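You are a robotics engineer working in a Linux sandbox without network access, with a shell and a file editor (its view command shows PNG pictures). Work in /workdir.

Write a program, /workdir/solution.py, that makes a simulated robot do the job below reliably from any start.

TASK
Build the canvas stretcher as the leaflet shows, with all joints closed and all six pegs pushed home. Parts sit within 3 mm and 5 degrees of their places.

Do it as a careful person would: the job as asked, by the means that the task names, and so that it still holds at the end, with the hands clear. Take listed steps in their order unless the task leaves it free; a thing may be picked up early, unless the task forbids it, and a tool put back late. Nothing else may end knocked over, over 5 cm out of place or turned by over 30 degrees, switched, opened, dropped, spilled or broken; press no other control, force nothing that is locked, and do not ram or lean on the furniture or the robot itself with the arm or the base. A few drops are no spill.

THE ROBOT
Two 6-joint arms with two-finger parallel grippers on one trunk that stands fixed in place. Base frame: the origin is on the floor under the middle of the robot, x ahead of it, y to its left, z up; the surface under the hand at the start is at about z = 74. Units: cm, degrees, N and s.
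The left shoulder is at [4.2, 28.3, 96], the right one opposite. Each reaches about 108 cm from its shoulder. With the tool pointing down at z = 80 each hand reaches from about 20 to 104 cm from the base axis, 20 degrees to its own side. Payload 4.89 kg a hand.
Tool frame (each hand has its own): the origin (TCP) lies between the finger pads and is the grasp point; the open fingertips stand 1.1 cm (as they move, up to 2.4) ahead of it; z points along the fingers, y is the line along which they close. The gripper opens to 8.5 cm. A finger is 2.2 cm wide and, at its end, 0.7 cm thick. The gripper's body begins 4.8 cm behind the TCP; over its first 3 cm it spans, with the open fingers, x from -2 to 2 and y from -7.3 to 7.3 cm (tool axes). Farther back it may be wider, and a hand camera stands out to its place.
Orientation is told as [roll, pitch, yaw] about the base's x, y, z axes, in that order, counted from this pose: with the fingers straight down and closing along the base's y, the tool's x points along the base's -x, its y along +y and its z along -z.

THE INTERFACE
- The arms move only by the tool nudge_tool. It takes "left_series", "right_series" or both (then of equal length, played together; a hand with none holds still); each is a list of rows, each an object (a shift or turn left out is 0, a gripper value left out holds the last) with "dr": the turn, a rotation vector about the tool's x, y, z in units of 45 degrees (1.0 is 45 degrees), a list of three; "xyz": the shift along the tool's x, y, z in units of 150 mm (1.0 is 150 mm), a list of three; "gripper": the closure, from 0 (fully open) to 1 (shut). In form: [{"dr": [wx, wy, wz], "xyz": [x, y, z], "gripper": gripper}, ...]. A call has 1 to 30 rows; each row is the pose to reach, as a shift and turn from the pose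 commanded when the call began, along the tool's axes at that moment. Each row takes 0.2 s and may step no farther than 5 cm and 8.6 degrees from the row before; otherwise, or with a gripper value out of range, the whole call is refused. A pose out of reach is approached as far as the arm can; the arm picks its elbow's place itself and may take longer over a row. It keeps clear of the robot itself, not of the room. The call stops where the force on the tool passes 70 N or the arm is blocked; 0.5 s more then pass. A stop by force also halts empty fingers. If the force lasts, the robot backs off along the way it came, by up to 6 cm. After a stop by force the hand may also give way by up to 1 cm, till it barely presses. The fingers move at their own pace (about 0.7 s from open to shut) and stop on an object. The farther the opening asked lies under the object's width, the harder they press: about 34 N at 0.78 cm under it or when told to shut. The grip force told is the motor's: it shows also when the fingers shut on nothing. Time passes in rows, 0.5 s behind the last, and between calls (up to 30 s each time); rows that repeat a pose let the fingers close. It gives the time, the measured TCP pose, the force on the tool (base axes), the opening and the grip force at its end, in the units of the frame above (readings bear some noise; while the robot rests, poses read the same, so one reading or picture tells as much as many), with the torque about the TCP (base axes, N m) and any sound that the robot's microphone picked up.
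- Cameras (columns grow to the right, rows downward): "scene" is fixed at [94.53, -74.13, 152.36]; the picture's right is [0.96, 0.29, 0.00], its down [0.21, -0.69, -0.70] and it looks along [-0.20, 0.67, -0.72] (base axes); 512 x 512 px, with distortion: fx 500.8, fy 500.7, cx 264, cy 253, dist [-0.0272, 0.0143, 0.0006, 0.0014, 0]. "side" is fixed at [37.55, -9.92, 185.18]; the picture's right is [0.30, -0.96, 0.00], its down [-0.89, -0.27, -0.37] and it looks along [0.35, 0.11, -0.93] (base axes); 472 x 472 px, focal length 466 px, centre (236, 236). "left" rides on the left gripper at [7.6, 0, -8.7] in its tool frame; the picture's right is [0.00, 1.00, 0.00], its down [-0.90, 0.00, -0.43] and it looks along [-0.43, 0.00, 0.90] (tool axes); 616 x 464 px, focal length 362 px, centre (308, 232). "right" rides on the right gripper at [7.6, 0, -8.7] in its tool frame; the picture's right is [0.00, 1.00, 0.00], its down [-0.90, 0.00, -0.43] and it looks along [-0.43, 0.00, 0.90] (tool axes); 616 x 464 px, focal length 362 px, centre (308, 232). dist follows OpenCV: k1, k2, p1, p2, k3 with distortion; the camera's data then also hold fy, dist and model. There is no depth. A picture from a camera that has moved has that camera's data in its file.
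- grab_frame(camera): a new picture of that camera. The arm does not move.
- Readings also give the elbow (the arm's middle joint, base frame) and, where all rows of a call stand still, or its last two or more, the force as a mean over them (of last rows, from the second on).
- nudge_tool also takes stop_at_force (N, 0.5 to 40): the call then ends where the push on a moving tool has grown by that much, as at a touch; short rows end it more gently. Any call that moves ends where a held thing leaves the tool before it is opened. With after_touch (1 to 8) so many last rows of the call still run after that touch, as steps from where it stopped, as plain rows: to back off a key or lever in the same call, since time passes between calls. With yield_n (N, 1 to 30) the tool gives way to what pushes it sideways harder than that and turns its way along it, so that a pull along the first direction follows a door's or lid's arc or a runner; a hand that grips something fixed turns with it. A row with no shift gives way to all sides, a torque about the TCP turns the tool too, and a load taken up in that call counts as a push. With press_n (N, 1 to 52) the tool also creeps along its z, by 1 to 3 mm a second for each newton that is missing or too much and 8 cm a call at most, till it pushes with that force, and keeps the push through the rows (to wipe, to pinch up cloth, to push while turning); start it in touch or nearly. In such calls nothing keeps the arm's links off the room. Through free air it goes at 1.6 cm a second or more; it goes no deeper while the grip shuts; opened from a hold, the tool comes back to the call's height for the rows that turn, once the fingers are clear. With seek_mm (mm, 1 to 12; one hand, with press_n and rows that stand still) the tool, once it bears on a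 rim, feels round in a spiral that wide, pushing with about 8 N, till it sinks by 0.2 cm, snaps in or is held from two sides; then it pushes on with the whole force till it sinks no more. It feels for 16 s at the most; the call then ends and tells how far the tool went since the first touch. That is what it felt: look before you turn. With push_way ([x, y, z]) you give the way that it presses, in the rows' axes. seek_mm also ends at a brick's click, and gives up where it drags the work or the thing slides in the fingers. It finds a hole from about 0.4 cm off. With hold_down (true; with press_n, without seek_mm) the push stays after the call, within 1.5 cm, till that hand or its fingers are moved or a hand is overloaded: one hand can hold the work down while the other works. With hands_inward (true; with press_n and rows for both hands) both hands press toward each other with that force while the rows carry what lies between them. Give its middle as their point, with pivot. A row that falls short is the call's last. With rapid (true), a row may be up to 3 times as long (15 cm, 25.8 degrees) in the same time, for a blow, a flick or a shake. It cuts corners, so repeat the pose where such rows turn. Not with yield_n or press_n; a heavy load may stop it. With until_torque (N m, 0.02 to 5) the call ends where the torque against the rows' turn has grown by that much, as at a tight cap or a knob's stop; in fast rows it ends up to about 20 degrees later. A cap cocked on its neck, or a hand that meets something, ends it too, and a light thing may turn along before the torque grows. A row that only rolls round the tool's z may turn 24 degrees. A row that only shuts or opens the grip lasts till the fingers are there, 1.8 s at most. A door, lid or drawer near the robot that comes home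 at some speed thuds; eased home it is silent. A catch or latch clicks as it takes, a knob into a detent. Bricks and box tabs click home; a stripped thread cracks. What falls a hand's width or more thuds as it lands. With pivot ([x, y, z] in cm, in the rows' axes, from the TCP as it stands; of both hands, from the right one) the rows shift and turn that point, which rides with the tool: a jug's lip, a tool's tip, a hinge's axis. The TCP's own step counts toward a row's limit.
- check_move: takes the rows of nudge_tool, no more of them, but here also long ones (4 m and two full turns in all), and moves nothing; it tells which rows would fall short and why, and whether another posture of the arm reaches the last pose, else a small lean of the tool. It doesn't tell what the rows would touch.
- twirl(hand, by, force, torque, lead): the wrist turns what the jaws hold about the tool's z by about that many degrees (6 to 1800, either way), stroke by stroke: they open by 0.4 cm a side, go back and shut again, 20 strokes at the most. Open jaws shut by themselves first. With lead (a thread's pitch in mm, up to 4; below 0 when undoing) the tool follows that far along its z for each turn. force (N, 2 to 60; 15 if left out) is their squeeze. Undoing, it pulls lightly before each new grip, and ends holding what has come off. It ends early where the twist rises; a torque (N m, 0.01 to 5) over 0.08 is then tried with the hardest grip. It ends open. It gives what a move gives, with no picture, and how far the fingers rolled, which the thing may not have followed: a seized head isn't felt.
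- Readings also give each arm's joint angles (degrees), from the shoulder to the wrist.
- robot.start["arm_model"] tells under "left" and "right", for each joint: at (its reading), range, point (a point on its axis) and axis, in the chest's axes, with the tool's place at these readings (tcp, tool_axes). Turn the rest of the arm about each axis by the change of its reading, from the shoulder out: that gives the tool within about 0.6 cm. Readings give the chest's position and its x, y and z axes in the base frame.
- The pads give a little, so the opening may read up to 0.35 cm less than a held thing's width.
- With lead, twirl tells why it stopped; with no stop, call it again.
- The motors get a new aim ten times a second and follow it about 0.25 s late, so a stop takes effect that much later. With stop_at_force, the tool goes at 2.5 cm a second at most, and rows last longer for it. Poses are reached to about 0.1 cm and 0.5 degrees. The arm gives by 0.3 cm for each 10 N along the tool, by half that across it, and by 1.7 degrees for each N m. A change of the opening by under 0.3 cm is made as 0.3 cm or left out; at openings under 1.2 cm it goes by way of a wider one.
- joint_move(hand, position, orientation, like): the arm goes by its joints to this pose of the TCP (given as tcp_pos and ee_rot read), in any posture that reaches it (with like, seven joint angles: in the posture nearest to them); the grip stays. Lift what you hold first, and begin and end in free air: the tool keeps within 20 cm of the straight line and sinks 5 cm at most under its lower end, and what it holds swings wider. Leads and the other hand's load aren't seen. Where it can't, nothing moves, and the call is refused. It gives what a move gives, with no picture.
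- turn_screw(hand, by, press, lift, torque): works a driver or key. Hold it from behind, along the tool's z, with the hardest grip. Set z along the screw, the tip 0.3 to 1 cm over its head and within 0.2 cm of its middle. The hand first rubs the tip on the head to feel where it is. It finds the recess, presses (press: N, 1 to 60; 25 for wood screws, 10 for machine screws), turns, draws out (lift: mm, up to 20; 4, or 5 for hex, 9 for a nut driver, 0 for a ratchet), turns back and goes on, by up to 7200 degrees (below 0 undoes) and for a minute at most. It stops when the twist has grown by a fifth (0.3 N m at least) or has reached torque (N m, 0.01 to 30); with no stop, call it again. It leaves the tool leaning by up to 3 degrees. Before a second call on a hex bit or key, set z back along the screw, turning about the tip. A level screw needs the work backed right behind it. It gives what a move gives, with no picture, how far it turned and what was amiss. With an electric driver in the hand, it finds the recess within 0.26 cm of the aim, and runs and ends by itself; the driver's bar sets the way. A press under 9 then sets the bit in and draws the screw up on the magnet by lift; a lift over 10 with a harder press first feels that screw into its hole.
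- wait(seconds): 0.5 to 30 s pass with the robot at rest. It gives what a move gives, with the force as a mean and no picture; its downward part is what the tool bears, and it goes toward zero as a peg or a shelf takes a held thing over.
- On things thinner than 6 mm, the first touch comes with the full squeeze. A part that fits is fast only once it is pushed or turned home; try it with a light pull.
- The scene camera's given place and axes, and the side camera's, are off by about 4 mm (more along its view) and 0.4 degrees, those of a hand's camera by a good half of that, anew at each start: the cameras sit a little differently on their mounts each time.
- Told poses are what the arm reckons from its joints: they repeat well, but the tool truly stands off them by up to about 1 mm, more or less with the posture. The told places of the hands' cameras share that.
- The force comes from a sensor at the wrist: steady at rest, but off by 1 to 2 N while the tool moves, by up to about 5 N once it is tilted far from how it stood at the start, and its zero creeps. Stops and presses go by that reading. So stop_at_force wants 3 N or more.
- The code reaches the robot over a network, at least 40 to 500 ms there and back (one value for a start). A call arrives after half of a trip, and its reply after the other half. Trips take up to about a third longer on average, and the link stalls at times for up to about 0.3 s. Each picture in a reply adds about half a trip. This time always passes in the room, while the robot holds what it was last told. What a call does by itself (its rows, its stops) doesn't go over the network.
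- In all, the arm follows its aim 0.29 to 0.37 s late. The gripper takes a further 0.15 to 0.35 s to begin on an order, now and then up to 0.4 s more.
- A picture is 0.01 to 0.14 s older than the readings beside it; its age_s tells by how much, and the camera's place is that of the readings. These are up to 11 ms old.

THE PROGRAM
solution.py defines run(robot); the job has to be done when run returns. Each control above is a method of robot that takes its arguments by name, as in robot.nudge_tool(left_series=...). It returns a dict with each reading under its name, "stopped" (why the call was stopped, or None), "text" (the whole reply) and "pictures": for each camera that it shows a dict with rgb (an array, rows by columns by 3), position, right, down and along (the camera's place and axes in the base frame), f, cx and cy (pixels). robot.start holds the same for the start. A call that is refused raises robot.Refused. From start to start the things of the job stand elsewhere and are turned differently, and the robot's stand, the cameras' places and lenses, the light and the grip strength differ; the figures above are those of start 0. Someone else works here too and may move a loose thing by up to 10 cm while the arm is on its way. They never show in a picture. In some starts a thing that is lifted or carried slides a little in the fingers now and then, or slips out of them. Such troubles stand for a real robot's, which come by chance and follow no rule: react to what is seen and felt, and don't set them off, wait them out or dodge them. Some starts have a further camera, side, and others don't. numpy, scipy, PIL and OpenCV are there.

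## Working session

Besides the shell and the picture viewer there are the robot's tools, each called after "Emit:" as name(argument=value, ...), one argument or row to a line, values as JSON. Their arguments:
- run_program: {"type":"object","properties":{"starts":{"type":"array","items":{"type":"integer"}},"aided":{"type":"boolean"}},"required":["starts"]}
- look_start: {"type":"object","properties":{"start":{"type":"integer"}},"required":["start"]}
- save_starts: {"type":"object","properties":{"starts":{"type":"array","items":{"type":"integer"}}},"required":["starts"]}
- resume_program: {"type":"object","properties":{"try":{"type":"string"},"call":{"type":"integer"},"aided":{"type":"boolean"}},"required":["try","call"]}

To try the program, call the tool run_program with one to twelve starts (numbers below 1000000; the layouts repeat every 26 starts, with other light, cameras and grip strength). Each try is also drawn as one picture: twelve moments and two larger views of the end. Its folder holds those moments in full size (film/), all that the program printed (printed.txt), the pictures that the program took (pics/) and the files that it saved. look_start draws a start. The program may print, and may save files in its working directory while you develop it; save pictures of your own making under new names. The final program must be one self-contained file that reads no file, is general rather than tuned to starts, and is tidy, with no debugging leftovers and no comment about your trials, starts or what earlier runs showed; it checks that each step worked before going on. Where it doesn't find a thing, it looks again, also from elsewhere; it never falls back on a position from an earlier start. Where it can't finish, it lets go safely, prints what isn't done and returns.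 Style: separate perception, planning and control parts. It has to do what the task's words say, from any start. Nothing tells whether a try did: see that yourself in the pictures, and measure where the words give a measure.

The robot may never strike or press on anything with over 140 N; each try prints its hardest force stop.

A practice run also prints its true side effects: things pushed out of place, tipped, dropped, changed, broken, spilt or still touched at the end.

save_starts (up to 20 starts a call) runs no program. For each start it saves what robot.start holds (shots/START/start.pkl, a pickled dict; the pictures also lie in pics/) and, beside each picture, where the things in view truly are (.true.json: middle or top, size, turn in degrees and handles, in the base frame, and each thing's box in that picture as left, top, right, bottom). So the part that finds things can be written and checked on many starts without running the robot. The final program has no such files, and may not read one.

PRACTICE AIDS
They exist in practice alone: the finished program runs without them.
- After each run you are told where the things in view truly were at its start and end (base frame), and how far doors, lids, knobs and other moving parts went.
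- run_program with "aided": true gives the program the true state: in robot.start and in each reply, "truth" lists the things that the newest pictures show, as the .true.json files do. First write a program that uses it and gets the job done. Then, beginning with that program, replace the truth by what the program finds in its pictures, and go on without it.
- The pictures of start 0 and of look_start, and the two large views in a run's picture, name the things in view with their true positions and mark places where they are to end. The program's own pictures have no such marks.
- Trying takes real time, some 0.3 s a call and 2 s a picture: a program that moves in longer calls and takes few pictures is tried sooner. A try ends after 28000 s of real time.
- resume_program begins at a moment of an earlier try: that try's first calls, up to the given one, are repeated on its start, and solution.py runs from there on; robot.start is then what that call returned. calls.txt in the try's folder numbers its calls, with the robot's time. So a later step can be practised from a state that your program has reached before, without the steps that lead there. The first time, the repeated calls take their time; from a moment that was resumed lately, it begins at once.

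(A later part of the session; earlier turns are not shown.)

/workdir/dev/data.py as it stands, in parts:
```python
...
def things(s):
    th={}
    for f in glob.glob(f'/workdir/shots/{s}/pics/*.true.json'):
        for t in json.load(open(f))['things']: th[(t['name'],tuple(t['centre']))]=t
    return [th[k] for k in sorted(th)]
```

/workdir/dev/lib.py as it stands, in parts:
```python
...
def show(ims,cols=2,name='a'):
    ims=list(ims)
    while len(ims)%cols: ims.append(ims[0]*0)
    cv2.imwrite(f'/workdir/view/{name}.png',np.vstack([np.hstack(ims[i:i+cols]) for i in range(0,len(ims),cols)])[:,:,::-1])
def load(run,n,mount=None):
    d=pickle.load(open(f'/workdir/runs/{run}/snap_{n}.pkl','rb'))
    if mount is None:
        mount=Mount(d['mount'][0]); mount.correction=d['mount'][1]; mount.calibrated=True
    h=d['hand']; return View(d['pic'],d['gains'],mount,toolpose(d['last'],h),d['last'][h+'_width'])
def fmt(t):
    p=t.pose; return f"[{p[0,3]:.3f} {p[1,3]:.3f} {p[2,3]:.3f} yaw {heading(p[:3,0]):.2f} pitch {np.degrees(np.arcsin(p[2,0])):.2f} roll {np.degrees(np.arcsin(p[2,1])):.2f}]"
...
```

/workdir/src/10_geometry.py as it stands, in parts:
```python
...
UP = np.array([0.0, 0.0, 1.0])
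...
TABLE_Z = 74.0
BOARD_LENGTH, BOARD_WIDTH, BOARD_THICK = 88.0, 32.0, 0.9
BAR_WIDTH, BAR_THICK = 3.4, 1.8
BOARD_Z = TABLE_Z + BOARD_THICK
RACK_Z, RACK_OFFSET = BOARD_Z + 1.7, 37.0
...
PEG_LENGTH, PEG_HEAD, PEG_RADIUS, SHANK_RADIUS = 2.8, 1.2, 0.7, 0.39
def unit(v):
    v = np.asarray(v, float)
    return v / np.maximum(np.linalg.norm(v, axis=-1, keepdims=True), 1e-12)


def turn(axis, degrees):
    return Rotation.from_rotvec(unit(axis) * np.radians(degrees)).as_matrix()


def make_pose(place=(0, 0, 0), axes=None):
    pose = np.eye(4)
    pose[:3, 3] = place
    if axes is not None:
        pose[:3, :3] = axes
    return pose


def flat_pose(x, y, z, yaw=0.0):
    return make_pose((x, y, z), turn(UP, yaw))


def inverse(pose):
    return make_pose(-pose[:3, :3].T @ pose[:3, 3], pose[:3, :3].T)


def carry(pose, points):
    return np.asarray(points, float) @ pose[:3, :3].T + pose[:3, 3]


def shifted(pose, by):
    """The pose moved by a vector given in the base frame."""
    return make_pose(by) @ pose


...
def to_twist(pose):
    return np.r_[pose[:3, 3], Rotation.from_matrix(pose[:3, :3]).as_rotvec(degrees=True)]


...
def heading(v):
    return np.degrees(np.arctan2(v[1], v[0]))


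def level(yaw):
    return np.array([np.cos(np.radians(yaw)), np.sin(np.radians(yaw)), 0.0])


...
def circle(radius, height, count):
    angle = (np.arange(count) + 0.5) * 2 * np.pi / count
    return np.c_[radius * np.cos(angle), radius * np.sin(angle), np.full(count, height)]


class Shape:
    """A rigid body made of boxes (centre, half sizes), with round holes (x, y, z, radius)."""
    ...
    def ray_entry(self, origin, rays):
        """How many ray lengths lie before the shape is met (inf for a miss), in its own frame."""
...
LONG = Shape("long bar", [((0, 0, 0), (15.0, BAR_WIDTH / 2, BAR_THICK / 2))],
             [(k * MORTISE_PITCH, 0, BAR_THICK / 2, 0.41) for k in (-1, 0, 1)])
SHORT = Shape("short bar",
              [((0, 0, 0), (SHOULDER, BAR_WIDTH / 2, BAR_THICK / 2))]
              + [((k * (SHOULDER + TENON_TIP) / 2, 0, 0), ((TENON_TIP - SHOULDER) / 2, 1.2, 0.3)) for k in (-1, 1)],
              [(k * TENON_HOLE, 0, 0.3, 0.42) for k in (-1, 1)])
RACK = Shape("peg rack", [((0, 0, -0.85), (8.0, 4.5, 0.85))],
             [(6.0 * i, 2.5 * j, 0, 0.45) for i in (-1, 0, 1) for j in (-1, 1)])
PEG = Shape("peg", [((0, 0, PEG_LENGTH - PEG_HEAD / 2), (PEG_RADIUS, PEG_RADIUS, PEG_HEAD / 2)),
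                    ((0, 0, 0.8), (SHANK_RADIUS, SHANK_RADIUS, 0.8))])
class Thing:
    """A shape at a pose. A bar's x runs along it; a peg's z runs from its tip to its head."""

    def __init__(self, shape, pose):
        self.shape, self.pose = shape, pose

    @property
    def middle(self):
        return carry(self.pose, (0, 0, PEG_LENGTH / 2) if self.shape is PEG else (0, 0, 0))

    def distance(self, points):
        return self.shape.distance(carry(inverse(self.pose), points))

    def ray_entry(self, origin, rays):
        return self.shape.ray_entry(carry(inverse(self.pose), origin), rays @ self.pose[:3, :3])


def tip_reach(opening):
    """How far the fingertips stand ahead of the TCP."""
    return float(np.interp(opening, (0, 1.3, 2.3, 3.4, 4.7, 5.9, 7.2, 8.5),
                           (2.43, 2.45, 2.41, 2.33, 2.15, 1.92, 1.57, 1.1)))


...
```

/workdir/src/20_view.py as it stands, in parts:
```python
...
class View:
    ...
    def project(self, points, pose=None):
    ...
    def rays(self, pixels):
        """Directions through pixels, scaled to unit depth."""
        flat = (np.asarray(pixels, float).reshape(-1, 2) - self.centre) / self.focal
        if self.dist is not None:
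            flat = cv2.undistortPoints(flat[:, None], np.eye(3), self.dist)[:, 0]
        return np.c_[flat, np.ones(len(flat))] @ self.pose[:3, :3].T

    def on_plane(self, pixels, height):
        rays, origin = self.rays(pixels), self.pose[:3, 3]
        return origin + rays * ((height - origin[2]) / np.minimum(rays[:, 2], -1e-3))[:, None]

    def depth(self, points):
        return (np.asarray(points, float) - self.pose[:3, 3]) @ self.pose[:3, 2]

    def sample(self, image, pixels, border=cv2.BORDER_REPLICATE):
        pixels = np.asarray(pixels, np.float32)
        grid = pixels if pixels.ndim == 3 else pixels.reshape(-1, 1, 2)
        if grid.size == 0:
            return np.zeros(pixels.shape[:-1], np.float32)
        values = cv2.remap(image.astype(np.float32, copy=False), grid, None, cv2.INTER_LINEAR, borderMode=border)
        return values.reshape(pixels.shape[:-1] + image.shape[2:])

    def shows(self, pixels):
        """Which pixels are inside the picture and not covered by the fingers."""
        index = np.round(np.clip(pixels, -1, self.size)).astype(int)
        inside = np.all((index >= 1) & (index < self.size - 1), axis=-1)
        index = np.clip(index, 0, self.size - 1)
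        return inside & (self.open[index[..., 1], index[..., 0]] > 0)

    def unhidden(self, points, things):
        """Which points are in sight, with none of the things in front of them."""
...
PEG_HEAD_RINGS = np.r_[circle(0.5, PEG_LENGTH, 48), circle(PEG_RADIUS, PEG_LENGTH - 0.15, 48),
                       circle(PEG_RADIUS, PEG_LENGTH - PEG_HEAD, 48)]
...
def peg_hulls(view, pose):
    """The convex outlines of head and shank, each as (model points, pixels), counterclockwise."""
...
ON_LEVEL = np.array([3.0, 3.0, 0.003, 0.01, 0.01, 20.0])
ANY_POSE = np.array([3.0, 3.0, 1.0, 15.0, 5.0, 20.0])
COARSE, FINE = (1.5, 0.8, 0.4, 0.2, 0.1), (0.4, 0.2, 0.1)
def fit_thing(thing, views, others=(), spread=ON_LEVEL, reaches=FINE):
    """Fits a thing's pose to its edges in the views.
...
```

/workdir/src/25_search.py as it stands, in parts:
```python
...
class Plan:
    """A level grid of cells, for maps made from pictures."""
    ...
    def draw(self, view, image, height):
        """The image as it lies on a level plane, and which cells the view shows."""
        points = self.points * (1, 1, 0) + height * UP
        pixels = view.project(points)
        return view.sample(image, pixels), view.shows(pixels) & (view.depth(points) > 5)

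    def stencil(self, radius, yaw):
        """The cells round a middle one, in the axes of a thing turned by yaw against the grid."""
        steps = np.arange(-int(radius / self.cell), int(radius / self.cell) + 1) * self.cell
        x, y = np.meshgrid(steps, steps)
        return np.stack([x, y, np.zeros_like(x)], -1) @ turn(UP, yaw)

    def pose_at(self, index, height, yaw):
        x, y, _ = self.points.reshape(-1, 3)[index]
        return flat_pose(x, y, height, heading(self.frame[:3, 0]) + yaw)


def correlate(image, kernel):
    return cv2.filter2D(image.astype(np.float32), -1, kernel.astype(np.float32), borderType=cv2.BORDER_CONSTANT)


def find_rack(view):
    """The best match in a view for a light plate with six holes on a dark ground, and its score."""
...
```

View /workdir/view/a.png

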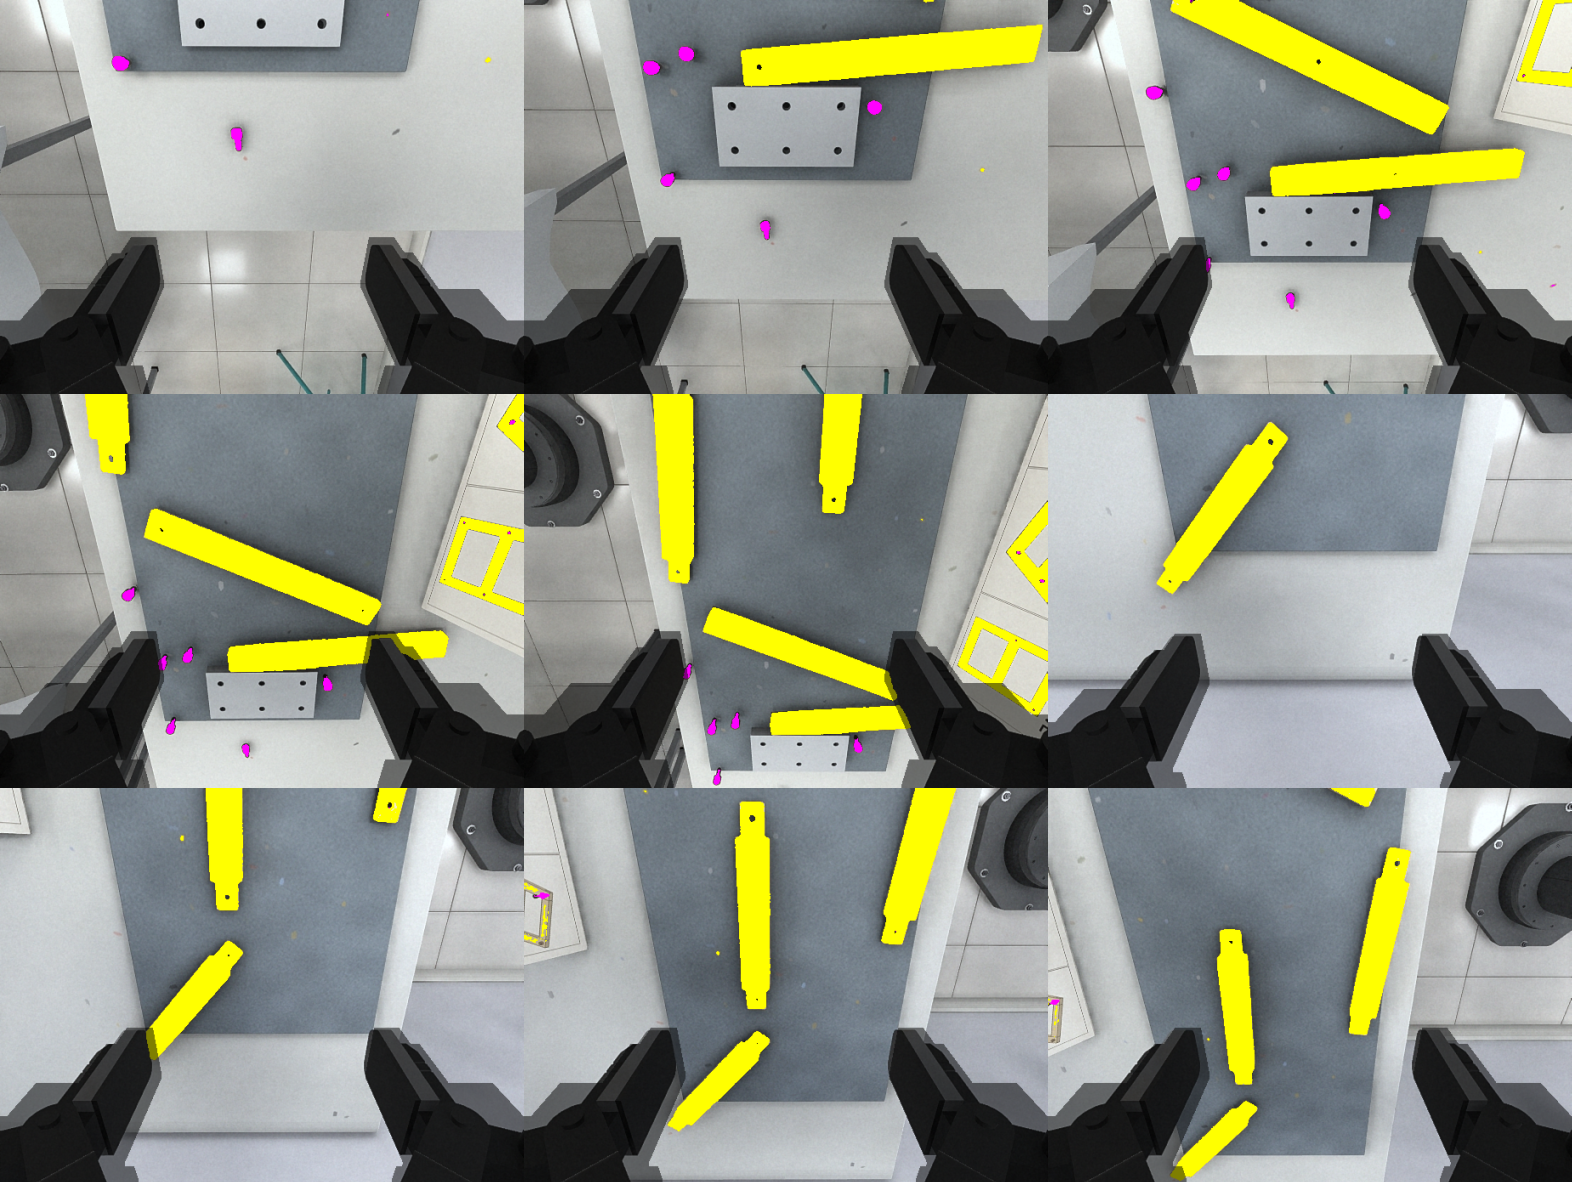

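```bash
cd /workdir; python3 - <<'E'
p='/workdir/src/10_geometry.py'; s=open(p).read()
s=s.replace('''PEG = Shape("peg"''','''BOARD = Shape("board", [((0, 0, -BOARD_THICK / 2), (BOARD_WIDTH / 2, BOARD_LENGTH / 2, BOARD_THICK / 2))])
PEG = Shape("peg"''')
s=s.replace('''    def distance(self, points):
        return self.shape.distance(carry(inverse(self.pose), points))
''','''    @property
    def holes(self):
        return carry(self.pose, self.shape.holes[:, :3])

    def distance(self, points):
        return self.shape.distance(carry(inverse(self.pose), points))
''')
s=s.replace('''def tip_reach(opening):''','''def top_at(point, things):
    """The height of the uppermost surface at a place."""
    origin = np.array([point[0], point[1], TABLE_Z + 20])
    return origin[2] - min([20.0] + [thing.ray_entry(origin, -UP[None])[0] for thing in things])


def peg_pose(head, axis):
    """A peg with the middle of its head at a place and its axis, from tip to head, as given."""
    side = unit(np.cross(UP if abs(axis[2]) < 0.9 else (0, 1, 0), axis))
    return make_pose(head - (PEG_LENGTH - PEG_HEAD / 2) * np.asarray(axis), np.c_[side, np.cross(axis, side), axis])


def tip_reach(opening):''')
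open(p,'w').write(s)
E
cat >> src/25_search.py <<'E'


def vote(plan, views, masks, height, blind=None):
    """For each cell, the share of the views showing it whose mask is set there, and their number."""
    total, count = np.zeros(plan.points.shape[:2]), np.zeros(plan.points.shape[:2])
    for i, (view, mask) in enumerate(zip(views, masks)):
        values, shown = plan.draw(view, mask, height)
        if blind is not None:
            shown &= plan.draw(view, blind[i], height)[0] < 0.5
        total += values * shown
        count += shown
    return total / np.maximum(count, 1), count


def dark_spots(view):
    """How much darker each pixel is than the wood round it."""
    light = np.log(view.channels["light"] + 8)
    return np.clip(cv2.morphologyEx(light, cv2.MORPH_BLACKHAT, np.ones((13, 13), np.uint8)), 0, 0.7)


def find_bars(views, board):
    """Rough places of the two long and three short bars, each with a score near 1 for a clear find."""
    plan = Plan(board.pose, (-36, 36), (-64, 64), 0.3)
    top = BOARD_Z + BAR_THICK - 0.2
    share, count = vote(plan, views, [v.wood for v in views], top, [v.brown for v in views])
    wood = np.where(count > 0, np.clip(4 * share - 2.6, -1, 1), 0)
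    dark, _ = vote(plan, views, [dark_spots(v) for v in views], top)
    allowed = board.distance(plan.points) < 9.0
    bars = []
    for shape, number in ((LONG, 2), (SHORT, 3)):
        kernels = []
        for yaw in range(0, 180, 3):
            cells = plan.stencil(16.5, yaw)
            away = shape.distance(cells)
            inside, border = away < -0.1, (away > 0.3) & (away < 1.1)
            holes = np.min([np.linalg.norm(cells[..., :2] - h[:2], axis=-1) for h in shape.holes], axis=0) < 0.4
            kernels.append((yaw, inside / inside.sum(), border / border.sum(), holes / holes.sum()))
        for _ in range(number):
            best = (-np.inf, None)
            for yaw, inside, border, holes in kernels:
                score = (correlate(wood, inside) - 0.5 * correlate(wood > 0, border)
                         + 0.4 * correlate(dark * (wood != 0), holes))
                index = int(np.argmax(np.where(allowed, score, -np.inf)))
                if score.flat[index] > best[0]:
                    best = (float(score.flat[index]), Thing(shape, plan.pose_at(index, BAR_Z, yaw)))
            bars.append(best)
            wood[best[1].distance(plan.points * (1, 1, 0) + BAR_Z * UP) < 0.25] = 0
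    return bars


def laid_flat(bar, height):
    return Thing(bar.shape, flat_pose(*bar.middle[:2], height, heading(bar.pose[:3, 0])))


def fit_bar(bar, views, others, reaches):
    """Fits a bar as lying flat on the board, unless the pictures show it raised, sunk or tilted."""
    flat = fit_thing(laid_flat(bar, BAR_Z), views, others, ON_LEVEL, reaches)
    if flat[1] > 0.9:
        return flat
    starts = [bar.pose] + [laid_flat(bar, BAR_Z - 0.3).pose @ make_pose(axes=turn((1, 0, 0), roll)) for roll in (-20, 20)]
    free = max((fit_thing(Thing(bar.shape, start), views, others, ANY_POSE, reaches) for start in starts),
               key=lambda fit: fit[1])
    twist = to_twist(inverse(laid_flat(free[0], BAR_Z).pose) @ free[0].pose)
    askew = abs(twist[2]) > 0.3 or abs(twist[3]) > 8 or abs(twist[4]) > 1.5
    return free if askew and free[1] > flat[1] + 0.1 else flat


PEG_SLICES = [PEG_HEAD_RINGS[::4], np.r_[circle(SHANK_RADIUS, 1.6, 8), circle(SHANK_RADIUS, 0.9, 8)],
              np.r_[circle(SHANK_RADIUS, 0.9, 8), circle(SHANK_RADIUS, 0.3, 8), circle(0.24, 0.0, 8)]]


class Patch:
    """The part of a view round one peg-coloured spot."""

    def __init__(self, view, point, solids, pegs):
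        self.view = view
        half = int(3.4 * view.focal[0] / view.depth(point))
        self.corner = np.round(view.project(point)).astype(int) - half
        pixels = np.stack(np.meshgrid(*[np.arange(2 * half + 1)] * 2), -1) + self.corner
        self.usable = view.shows(pixels)
        self.behind = np.full(self.usable.shape, np.inf)
        for thing in solids:
            if thing.distance(point) < 6:
                entry = thing.ray_entry(view.pose[:3, 3], view.rays(pixels))
                self.behind = np.minimum(self.behind, entry.reshape(self.usable.shape))
        for peg in pegs:
            if np.linalg.norm(peg.middle - point) < 9:
                self.usable &= ~ndimage.binary_dilation(self.render(peg.pose), iterations=2)
        labels, _ = ndimage.label((view.sample(view.brown, pixels) > 0.5) & self.usable)
        near = labels[np.linalg.norm(pixels - self.corner - half, axis=-1) < 0.25 * half]
        self.spot = np.isin(labels, near[near > 0])

    def render(self, pose):
        picture = np.zeros(self.usable.shape, bool)
        for rings in PEG_SLICES:
            points, layer = carry(pose, rings), np.zeros(self.usable.shape, np.uint8)
            pixels = np.clip(16 * (self.view.project(points) - self.corner), -1e5, 1e5).astype(np.int32)
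            cv2.fillConvexPoly(layer, cv2.convexHull(pixels), 1, shift=4)
            picture |= (layer > 0) & (self.behind > self.view.depth(points.mean(0)) - 0.35)
        return picture & self.usable

    def compare(self, pose):
        """The overlap of a peg at this pose with the spot, and the level shift that centres it."""
        picture = self.render(pose)
        if not picture.any():
            return 0.0, np.zeros(3)
        middles = [np.argwhere(mask).mean(0)[::-1] + self.corner for mask in (self.spot, picture)]
        seen, drawn = self.view.on_plane(middles, carry(pose, (0, 0, 2.0))[2])
        return (picture & self.spot).sum() / (picture | self.spot).sum(), seen - drawn


def peg_guesses(point, solids):
    """The ways a peg may rest near a place: on its tip, on its head, on its side, or in a hole."""
    floors = {round(top_at(point + 0.9 * level(yaw), solids), 1) for yaw in range(0, 360, 60)}
    for floor in floors:
        place = point * (1, 1, 0) + floor * UP
        yield peg_pose(place + (PEG_LENGTH - PEG_HEAD / 2) * UP, UP)
        yield peg_pose(place + PEG_HEAD / 2 * UP, -UP)
        for yaw in range(0, 360, 20):
            yield peg_pose(place + PEG_RADIUS * UP + 0.4 * level(yaw), level(yaw))
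    for hole in (hole for thing in solids if thing.shape in (RACK, LONG) for hole in thing.holes):
        if np.linalg.norm((hole - point)[:2]) < 1.2:
            for proud in (0.0, 0.5, 1.0):
                yield peg_pose(hole + (proud + PEG_HEAD / 2) * UP, UP)


def match_peg(point, views, solids, pegs):
    """The resting peg that best matches the peg-coloured spot at a point, and its overlap."""
    views = [v for v in views if v.unhidden(point[None], solids)[0]]
    patches = [Patch(v, point, solids, pegs) for v in sorted(views, key=lambda v: v.depth(point))[:4]]
    patches = [patch for patch in patches if patch.spot.sum() > 12]
    best = (0.0, None)
    for pose in peg_guesses(point, solids) if patches else ():
        for _ in range(2):
            pose = shifted(pose, np.median([patch.compare(pose)[1] for patch in patches], axis=0))
        overlap = float(np.mean([patch.compare(pose)[0] for patch in patches]))
        if overlap > best[0]:
            best = (overlap, Thing(PEG, pose))
    return best


def find_pegs(views, board, solids):
    """Up to six pegs, from the places where the views agree on peg colour."""
    plan = Plan(board.pose, (-30, 32), (-64, 60), 0.25)
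    seeds = []
    for height in np.arange(TABLE_Z + 0.6, RACK_Z + 2.5, 0.55):
        share, count = vote(plan, views, [v.brown for v in views], height)
        strength = cv2.GaussianBlur(share * count / (count + 0.5), (0, 0), 1.8)
        for row, column in np.argwhere((strength == ndimage.maximum_filter(strength, 7)) & (strength > 0.3)):
            seeds.append((strength[row, column], plan.points[row, column] * (1, 1, 0) + height * UP))
    found, tried = [], []
    for _, seed in sorted(seeds, key=lambda seed: -seed[0]):
        pegs = [peg for _, peg in found]
        if len(tried) < 14 and all(np.linalg.norm((seed - place)[:2]) > 1.2 for place in tried):
            tried.append(seed)
            overlap, peg = match_peg(seed, views, solids, pegs)
            if overlap > 0.45 and all(np.linalg.norm(peg.middle - other.middle) > 1.0 for other in pegs):
                found.append((overlap, peg))
    return sorted(found, key=lambda pair: -pair[0])[:6]
E
sed -i 's/^RACK_Z, RACK_OFFSET = .*/BAR_Z, RACK_Z, RACK_OFFSET = BOARD_Z + BAR_THICK \/ 2, BOARD_Z + 1.7, 37.0/' src/10_geometry.py
cat > dev/t5.py <<'E'
from lib import *
import time
for s in sys.argv[1:]:
    run=f'011_start{s}'; V=[load(run,n) for n in range(9,18)]; T=data.things(int(s))
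    v=load(run,1); q,rack=find_rack(v); rack,_,_=fit_thing(rack,[v],reaches=COARSE)
    yaw=heading(rack.pose[:3,0]); yaw+=180*(level(yaw)@rack.middle<0)
    board=Thing(BOARD,flat_pose(*rack.middle[:2],BOARD_Z,yaw)@flat_pose(0,37,0))
    t0=time.time(); B=find_bars(V,board); t1=time.time()
    bars=[b for _,b in B]
    for i,(q,b) in enumerate(B):
        vs=[v for v in V if (np.linalg.norm(v.tool[:2,3]-b.middle[:2])<40)]
        hand=[v for v in vs if (v in V[:5])==(carry(inverse(board.pose),b.middle)[1]<0)]
        f,sh,n=fit_bar(b,hand,[o for o in bars if o is not b]+[rack],COARSE); bars[i]=f
        t=min(T,key=lambda t:np.linalg.norm(np.subtract(t['centre'],f.middle)))
        print(s,b.shape.name,round(q,2),fmt(f),round(sh,2),n,'err',np.round(f.middle-t['centre'],2))
    t2=time.time()
    for q,p in find_pegs(V,board,[board,rack]+bars):
        t=min(T,key=lambda t:np.linalg.norm(np.subtract(t['centre'],p.middle)))
        print('  peg',round(q,2),p.middle,p.pose[:3,2],'err',np.round(p.middle-t['centre'],2),t['tilt'])
    print('times',t1-t0,t2-t1,time.time()-t2)
E
cd dev; python3 t5.py 12 21 14 10 19 4
```

```text
12 long bar 1.19 [84.997 -23.117 75.800 yaw 156.21 pitch -0.00 roll -0.00] 0.99 338 err [-0.   -0.02  0.  ]
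12 long bar 1.1 [94.399 -35.526 75.801 yaw 4.60 pitch -0.00 roll -0.00] 1.0 435 err [-0.   -0.03  0.  ]
12 short bar 1.09 [94.671 33.670 75.800 yaw 49.51 pitch -0.00 roll -0.00] 0.9 166 err [ 0.27 -0.03 -0.  ]
12 short bar 1.06 [69.993 -0.277 75.800 yaw 82.87 pitch -0.00 roll -0.00] 0.91 116 err [ 0.29 -0.18 -0.  ]
12 short bar 1.05 [87.535 8.491 75.800 yaw 88.75 pitch -0.00 roll 0.00] 0.9 156 err [ 0.23 -0.21 -0.  ]
  peg 0.7 [ 93.552 -40.676  76.3  ] [0. 0. 1.] err [ 0.05 -0.18  0.  ] 0
  peg 0.69 [ 70.031 -36.711  76.3  ] [0. 0. 1.] err [-0.07 -0.11  0.  ] 0
  peg 0.69 [ 73.852 -35.398  76.3  ] [0. 0. 1.] err [-0.05 -0.1   0.  ] 0
  peg 0.68 [ 81.204 -57.691  74.7  ] [-0.174  0.985  0.   ] err [ 0.   -0.09  0.  ] 90
  peg 0.65 [ 67.108 -26.295  75.4  ] [0. 0. 1.] err [-0.09 -0.09  0.  ] 0
  peg 0.62 [ 69.603 -49.291  76.3  ] [0. 0. 1.] err [-0.1  -0.19  0.  ] 0
times 4.482107639312744 0.4774188995361328 1.476410150527954
21 long bar 1.18 [88.263 -0.122 75.332 yaw 139.18 pitch 0.01 roll 2.27] 0.99 177 err [-0.04 -0.12 -0.47]
21 long bar 1.1 [83.928 -24.984 75.800 yaw -0.07 pitch -0.00 roll 0.00] 0.94 277 err [-0.07  0.02 -0.  ]
21 short bar 1.11 [93.930 28.975 75.210 yaw 90.03 pitch -0.76 roll 6.79] 0.91 212 err [-0.07 -0.03 -0.59]
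21 short bar 1.07 [83.550 35.962 75.146 yaw 92.52 pitch -0.64 roll 4.27] 0.98 254 err [-0.15 -0.04 -0.65]
21 short bar 1.06 [76.877 26.195 75.213 yaw 89.14 pitch -0.79 roll -0.72] 0.97 231 err [-0.12 -0.11 -0.59]
  peg 0.69 [ 85.735 -14.896  76.3  ] [0. 0. 1.] err [-0.06  0.    0.  ] 0
  peg 0.66 [ 75.283 -17.724  76.3  ] [0. 0. 1.] err [-0.12 -0.02  0.  ] 0
  peg 0.66 [ 70.11  -11.192  76.3  ] [ 0.  0. -1.] err [-0.39 -0.29  0.  ] 0
  peg 0.65 [ 72.255 -15.081  76.3  ] [0. 0. 1.] err [-0.14  0.02  0.  ] 0
  peg 0.63 [ 69.466 -20.038  76.3  ] [0. 0. 1.] err [-0.13 -0.04  0.  ] 0
  peg 0.57 [ 71.897 -41.727  76.3  ] [ 0.  0. -1.] err [-0.1   0.07  0.  ] 180
times 4.461639165878296 0.9893355369567871 1.1972002983093262
14 long bar 1.19 [81.020 6.091 75.800 yaw 152.77 pitch -0.00 roll -0.00] 0.96 189 err [ 0.02 -0.31  0.  ]
14 long bar 1.16 [65.810 -37.317 75.800 yaw 91.14 pitch 0.00 roll -0.00] 0.99 289 err [ 0.11 -0.02 -0.  ]
14 short bar 1.17 [86.471 29.971 75.800 yaw 98.46 pitch -0.00 roll -0.00] 0.88 216 err [ 0.07 -0.33 -0.  ]
14 short bar 1.14 [79.028 28.652 75.800 yaw 89.93 pitch -0.00 roll -0.00] 0.92 368 err [ 0.03 -0.35  0.  ]
14 short bar 1.05 [61.963 26.062 75.412 yaw 90.41 pitch -0.97 roll -23.52] 0.89 155 err [ 0.06 -0.24 -0.09]
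  peg 0.78 [ 94.03  -17.244  76.3  ] [0. 0. 1.] err [ 0.13 -0.04  0.  ] 0
  peg 0.76 [ 87.579 -10.68   76.3  ] [ 0.  0. -1.] err [ 0.38 -0.48  0.  ] 0
  peg 0.72 [ 80.599 -19.812  76.3  ] [0. 0. 1.] err [ 0.1  -0.11  0.  ] 0
  peg 0.69 [ 73.26  -29.634  76.3  ] [0. 0. 1.] err [ 0.06 -0.13  0.  ] 0
  peg 0.69 [ 91.663 -37.716  76.3  ] [0. 0. 1.] err [ 0.16 -0.22  0.  ] 0
  peg 0.66 [ 83.71  -44.153  76.3  ] [0. 0. 1.] err [ 0.11 -0.15  0.  ] 0
times 4.689815282821655 0.6937577724456787 1.296065330505371
10 long bar 1.2 [61.467 -48.840 75.800 yaw -20.98 pitch -0.00 roll 0.00] 0.99 154 err [-0.03 -0.04  0.  ]
10 long bar 1.1 [38.662 -69.015 75.801 yaw 118.08 pitch -0.00 roll 0.00] 0.92 334 err [-0.04 -0.11  0.  ]
10 short bar 1.16 [78.744 -20.265 75.800 yaw 33.15 pitch -0.00 roll 0.00] 0.91 233 err [ 0.04  0.04 -0.  ]
10 short bar 1.13 [79.946 -31.800 75.800 yaw 45.01 pitch -0.00 roll 0.00] 0.85 142 err [ 0.05  0.   -0.  ]
10 short bar 1.04 [88.833 -35.759 75.800 yaw 41.24 pitch -0.00 roll 0.00] 0.86 103 err [ 0.03 -0.06 -0.  ]
  peg 0.74 [ 44.14  -53.867  76.3  ] [0. 0. 1.] err [-0.16 -0.17  0.  ] 0
  peg 0.71 [ 45.621 -61.319  76.3  ] [0. 0. 1.] err [-0.08 -0.12  0.  ] 0
  peg 0.7 [ 40.815 -59.162  76.3  ] [0. 0. 1.] err [-0.19 -0.16  0.  ] 0
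  peg 0.68 [ 39.072 -53.001  76.3  ] [0. 0. 1.] err [-0.23 -0.1   0.  ] 0
  peg 0.67 [ 28.678 -70.641  76.3  ] [0. 0. 1.] err [-0.12 -0.14  0.  ] 0
  peg 0.64 [ 21.347 -70.925  76.3  ] [0. 0. 1.] err [-0.15 -0.12  0.  ] 0
times 4.6151814460754395 0.6128859519958496 1.32440185546875
19 long bar 1.18 [88.845 -0.651 75.800 yaw 147.39 pitch -0.00 roll 0.00] 0.79 114 err [ 0.14  0.05 -0.  ]
19 long bar 1.13 [89.097 -25.026 75.800 yaw 0.16 pitch 0.00 roll 0.00] 1.0 280 err [ 0.1  -0.03 -0.  ]
19 short bar 1.14 [103.066 27.096 75.800 yaw 93.19 pitch -0.00 roll -0.00] 0.79 139 err [-0.03 -0.   -0.  ]
19 short bar 1.12 [79.180 28.899 75.800 yaw 89.95 pitch -0.00 roll -0.00] 0.86 209 err [ 0.18 -0.1  -0.  ]
19 short bar 1.04 [91.037 32.007 75.800 yaw 100.43 pitch -0.00 roll 0.00] 0.88 221 err [ 0.14 -0.09 -0.  ]
  peg 0.79 [ 85.369 -13.567  76.3  ] [0. 0. 1.] err [ 0.07 -0.07  0.  ] 0
  peg 0.76 [ 91.303 -13.775  76.3  ] [0. 0. 1.] err [ 0.1  -0.07  0.  ] 0
  peg 0.76 [ 83.171 -17.88   76.3  ] [0. 0. 1.] err [ 0.07 -0.08  0.  ] 0
  peg 0.73 [ 75.069 -42.224  76.3  ] [0. 0. 1.] err [-0.03 -0.12  0.  ] 0
  peg 0.72 [ 97.303 -33.192  76.3  ] [0. 0. 1.] err [ 0.2  -0.09 -0.1 ] 3
  peg 0.68 [ 73.581 -33.924  76.3  ] [0. 0. 1.] err [ 0.08 -0.12  0.  ] 0
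times 4.3737101554870605 0.9692256450653076 1.3266656398773193
4 long bar 1.19 [82.229 -2.420 75.800 yaw 119.18 pitch -0.00 roll 0.00] 0.99 229 err [ 0.03 -0.02  0.  ]
4 long bar 1.11 [84.036 -25.025 75.800 yaw -0.11 pitch 0.00 roll 0.00] 0.97 289 err [ 0.04 -0.02 -0.  ]
4 short bar 1.15 [78.364 29.912 75.800 yaw 92.23 pitch -0.00 roll 0.00] 0.9 256 err [-0.24 -0.09  0.  ]
4 short bar 1.14 [68.616 21.457 75.800 yaw 89.06 pitch -0.00 roll -0.00] 0.9 168 err [-0.18 -0.04 -0.  ]
4 short bar 1.1 [97.160 32.245 75.800 yaw 57.67 pitch -0.00 roll 0.00] 0.86 195 err [-0.34 -0.16 -0.  ]
  peg 0.76 [ 86.228 -29.22   76.3  ] [0. 0. 1.] err [ 0.03 -0.12  0.  ] 0
  peg 0.72 [70.856 -9.913 76.3  ] [0. 0. 1.] err [-0.04 -0.01  0.  ] 0
  peg 0.7 [ 95.963 -31.527  76.3  ] [0. 0. 1.] err [ 0.06 -0.13  0.  ] 0
  peg 0.66 [ 87.514 -48.933  74.7  ] [-0.5    0.866  0.   ] err [ 0.01 -0.03  0.  ] 90
  peg 0.66 [ 74.899 -41.09   76.3  ] [0. 0. 1.] err [-0.   -0.09  0.  ] 0
  peg 0.64 [ 94.411 -51.372  74.7  ] [-0.174  0.985  0.   ] err [ 0.11 -0.07  0.  ] 90
times 4.267423629760742 0.5877439975738525 1.2438902854919434
```

```bash
cd /workdir/dev; cat > t6.py <<'E'
from lib import *
rows=[]
for s,ns,k in ((21,(11,12,13),(70.5,-10.9)),(14,(12,13),(87.2,-10.2)),(21,(1,3,5,10),(72,-41.8)),(12,(9,10,1),(81.2,-57.6)),(4,(2,3,4,5),(74.9,-41.0))):
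    t=min(data.things(s),key=lambda t:np.linalg.norm(np.subtract(t['centre'][:2],k)))
    for n in ns:
        v=load(f'011_start{s}',n); c=v.project(np.array(t['centre']))
        if not v.shows(c): continue
        h=2.4*362/v.depth(np.array(t['centre']))
        g=np.stack(np.meshgrid(np.linspace(-h,h,190),np.linspace(-h,h,190)),-1)+c
        im=np.clip(v.sample(v.rgb,g)*1.4,0,255).astype(np.uint8)
        m=(v.sample(v.brown,g)>0.5).astype(np.uint8)
        im2=np.repeat(np.clip(v.sample(v.channels['red'],g)*4+60,0,255).astype(np.uint8)[...,None],3,2).copy()
        cv2.drawContours(im2,cv2.findContours(m,cv2.RETR_LIST,cv2.CHAIN_APPROX_NONE)[0],-1,(255,0,255),1)
        ax={0:UP,180:-UP}.get(t['tilt'],np.array([-.12,.99,0]))
        P=peg_pose(np.array(t['centre'])+0.8*ax,ax)
        for _,px in peg_hulls(v,P):
            for i in (im,im2): cv2.polylines(i,[((px-c+h)/(2*h)*189*16).astype(np.int32)],True,(0,255,0),1,cv2.LINE_AA,4)
        rows.append(np.vstack([im,im2]))
show(rows,8)
E
python3 t6.py
```

```text
(no output)
```

View /workdir/view/a.png

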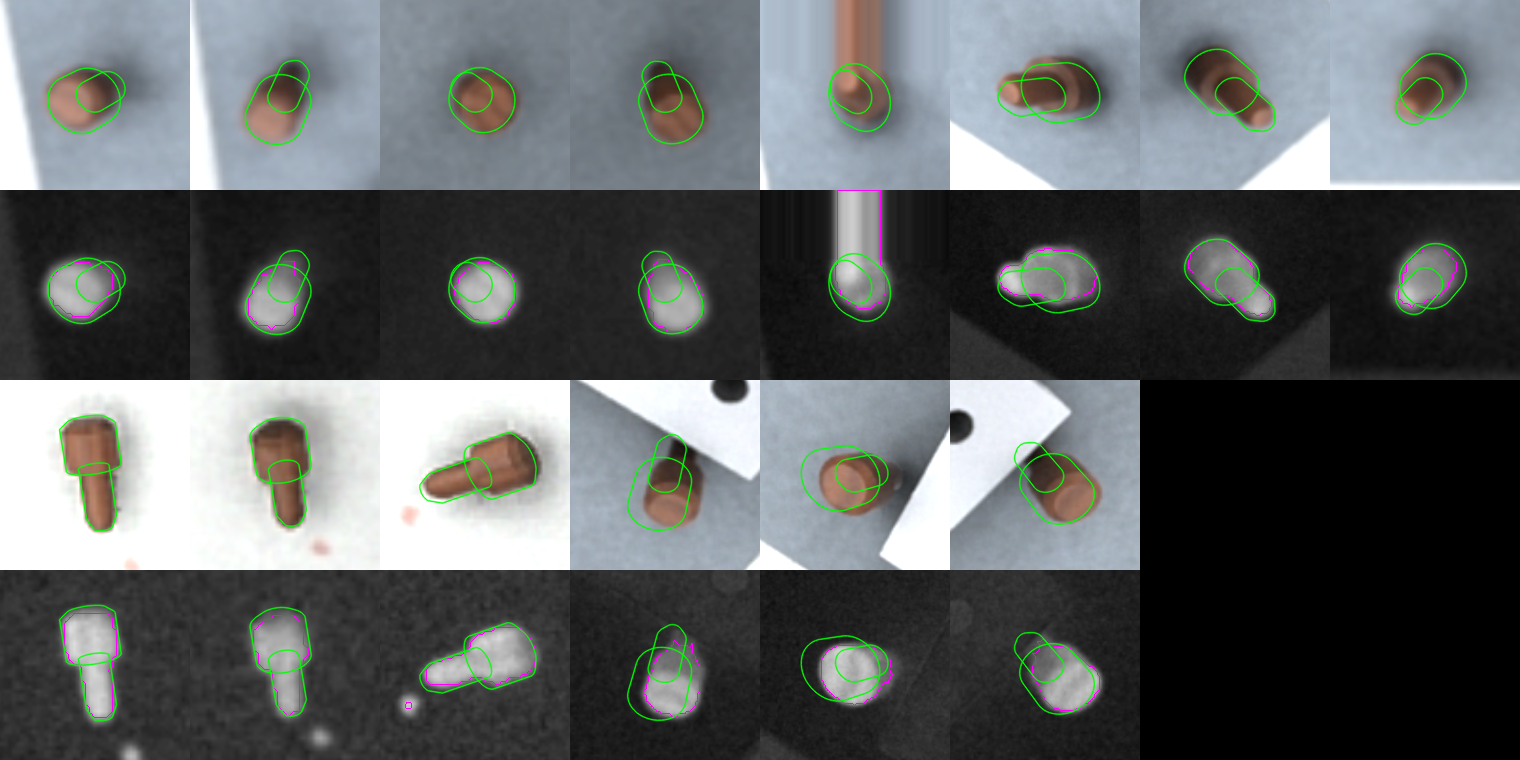

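```bash
cd /workdir/dev; cat > t6.py <<'E'
from lib import *
rows=[]
print([t for t in data.things(4) if 'peg' in t['name']][:2])
for s,ns,k in ((21,(3,5,6,8),(72,-41.8)),(4,(2,3,4,5,6,7,8),(87.5,-48.9)),(14,(2,3,4,5,6,7,8),(83.6,-44.0)),(19,(2,3,4,5,7),(97.1,-33.1))):
    t=min(data.things(s),key=lambda t:np.linalg.norm(np.subtract(t['centre'][:2],k)))
    m=load(f'011_start{s}',9).mount
    ax={0:UP,3:UP,180:-UP}.get(t['tilt'],np.array([-.5,.866,0]))
    P=Thing(PEG,peg_pose(np.array(t['centre'])+0.8*ax,ax))
    V=[load(f'011_start{s}',n,m) for n in ns]; V=[v for v in V if v.shows(v.project(P.middle+[[1.5,0,0],[-1.5,0,0],[0,1.5,0],[0,-1.5,0]])).all()]
    F,q,n=fit_thing(P,V,[],ANY_POSE); print(s,F.middle-t['centre'],F.pose[:3,2],q,n)
    for v in V[:4]:
        c=v.project(np.array(t['centre']))
        h=1.9*362/v.depth(np.array(t['centre']))
        g=np.stack(np.meshgrid(np.linspace(-h,h,250),np.linspace(-h,h,250)),-1)+c
        im=np.clip(v.sample(v.rgb,g)*1.4,0,255).astype(np.uint8)
        soft=np.log(cv2.GaussianBlur(v.rgb,(0,0),0.8)+4)
        im2=np.repeat(np.clip(v.sample(soft[...,0]-soft[...,1],g)*400+60,0,255).astype(np.uint8)[...,None],3,2).copy()
        m=(v.sample(v.brown,g)>0.5).astype(np.uint8)
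        cv2.drawContours(im2,cv2.findContours(m,cv2.RETR_LIST,cv2.CHAIN_APPROX_NONE)[0],-1,(255,0,255),1)
        for _,px in peg_hulls(v,F.pose):
            for i in (im,im2): cv2.polylines(i,[((px-c+h)/(2*h)*249*16).astype(np.int32)],True,(0,255,0),1,cv2.LINE_AA,4)
        rows.append(np.vstack([im,im2]))
show(rows[:12],6)
E
python3 t6.py
```

```text
[{'name': 'stretcher peg', 'centre': [70.9, -9.9, 76.3], 'size': [1.4, 1.4, 2.8], 'yaw': 82.0, 'tilt': 0, 'foot_top_z': [74.9, 77.7], 'box': [105, 273, 124, 292]}, {'name': 'stretcher peg', 'centre': [74.9, -41.0, 76.3], 'size': [1.4, 1.4, 2.8], 'yaw': 151.0, 'tilt': 0, 'foot_top_z': [74.9, 77.7]}]
21 [-0.023  0.078  0.004] [-0.003 -0.004 -1.   ] 0.9629629629629629 104
4 [-0.046 -0.014  0.02 ] [-0.482  0.876  0.023] 0.9879518072289156 164
14 [ 0.052 -0.038  0.021] [-0.002  0.029  1.   ] 0.9242424242424242 122
19 [ 0.022  0.019 -0.028] [0.011 0.046 0.999] 0.7870370370370371 85
```

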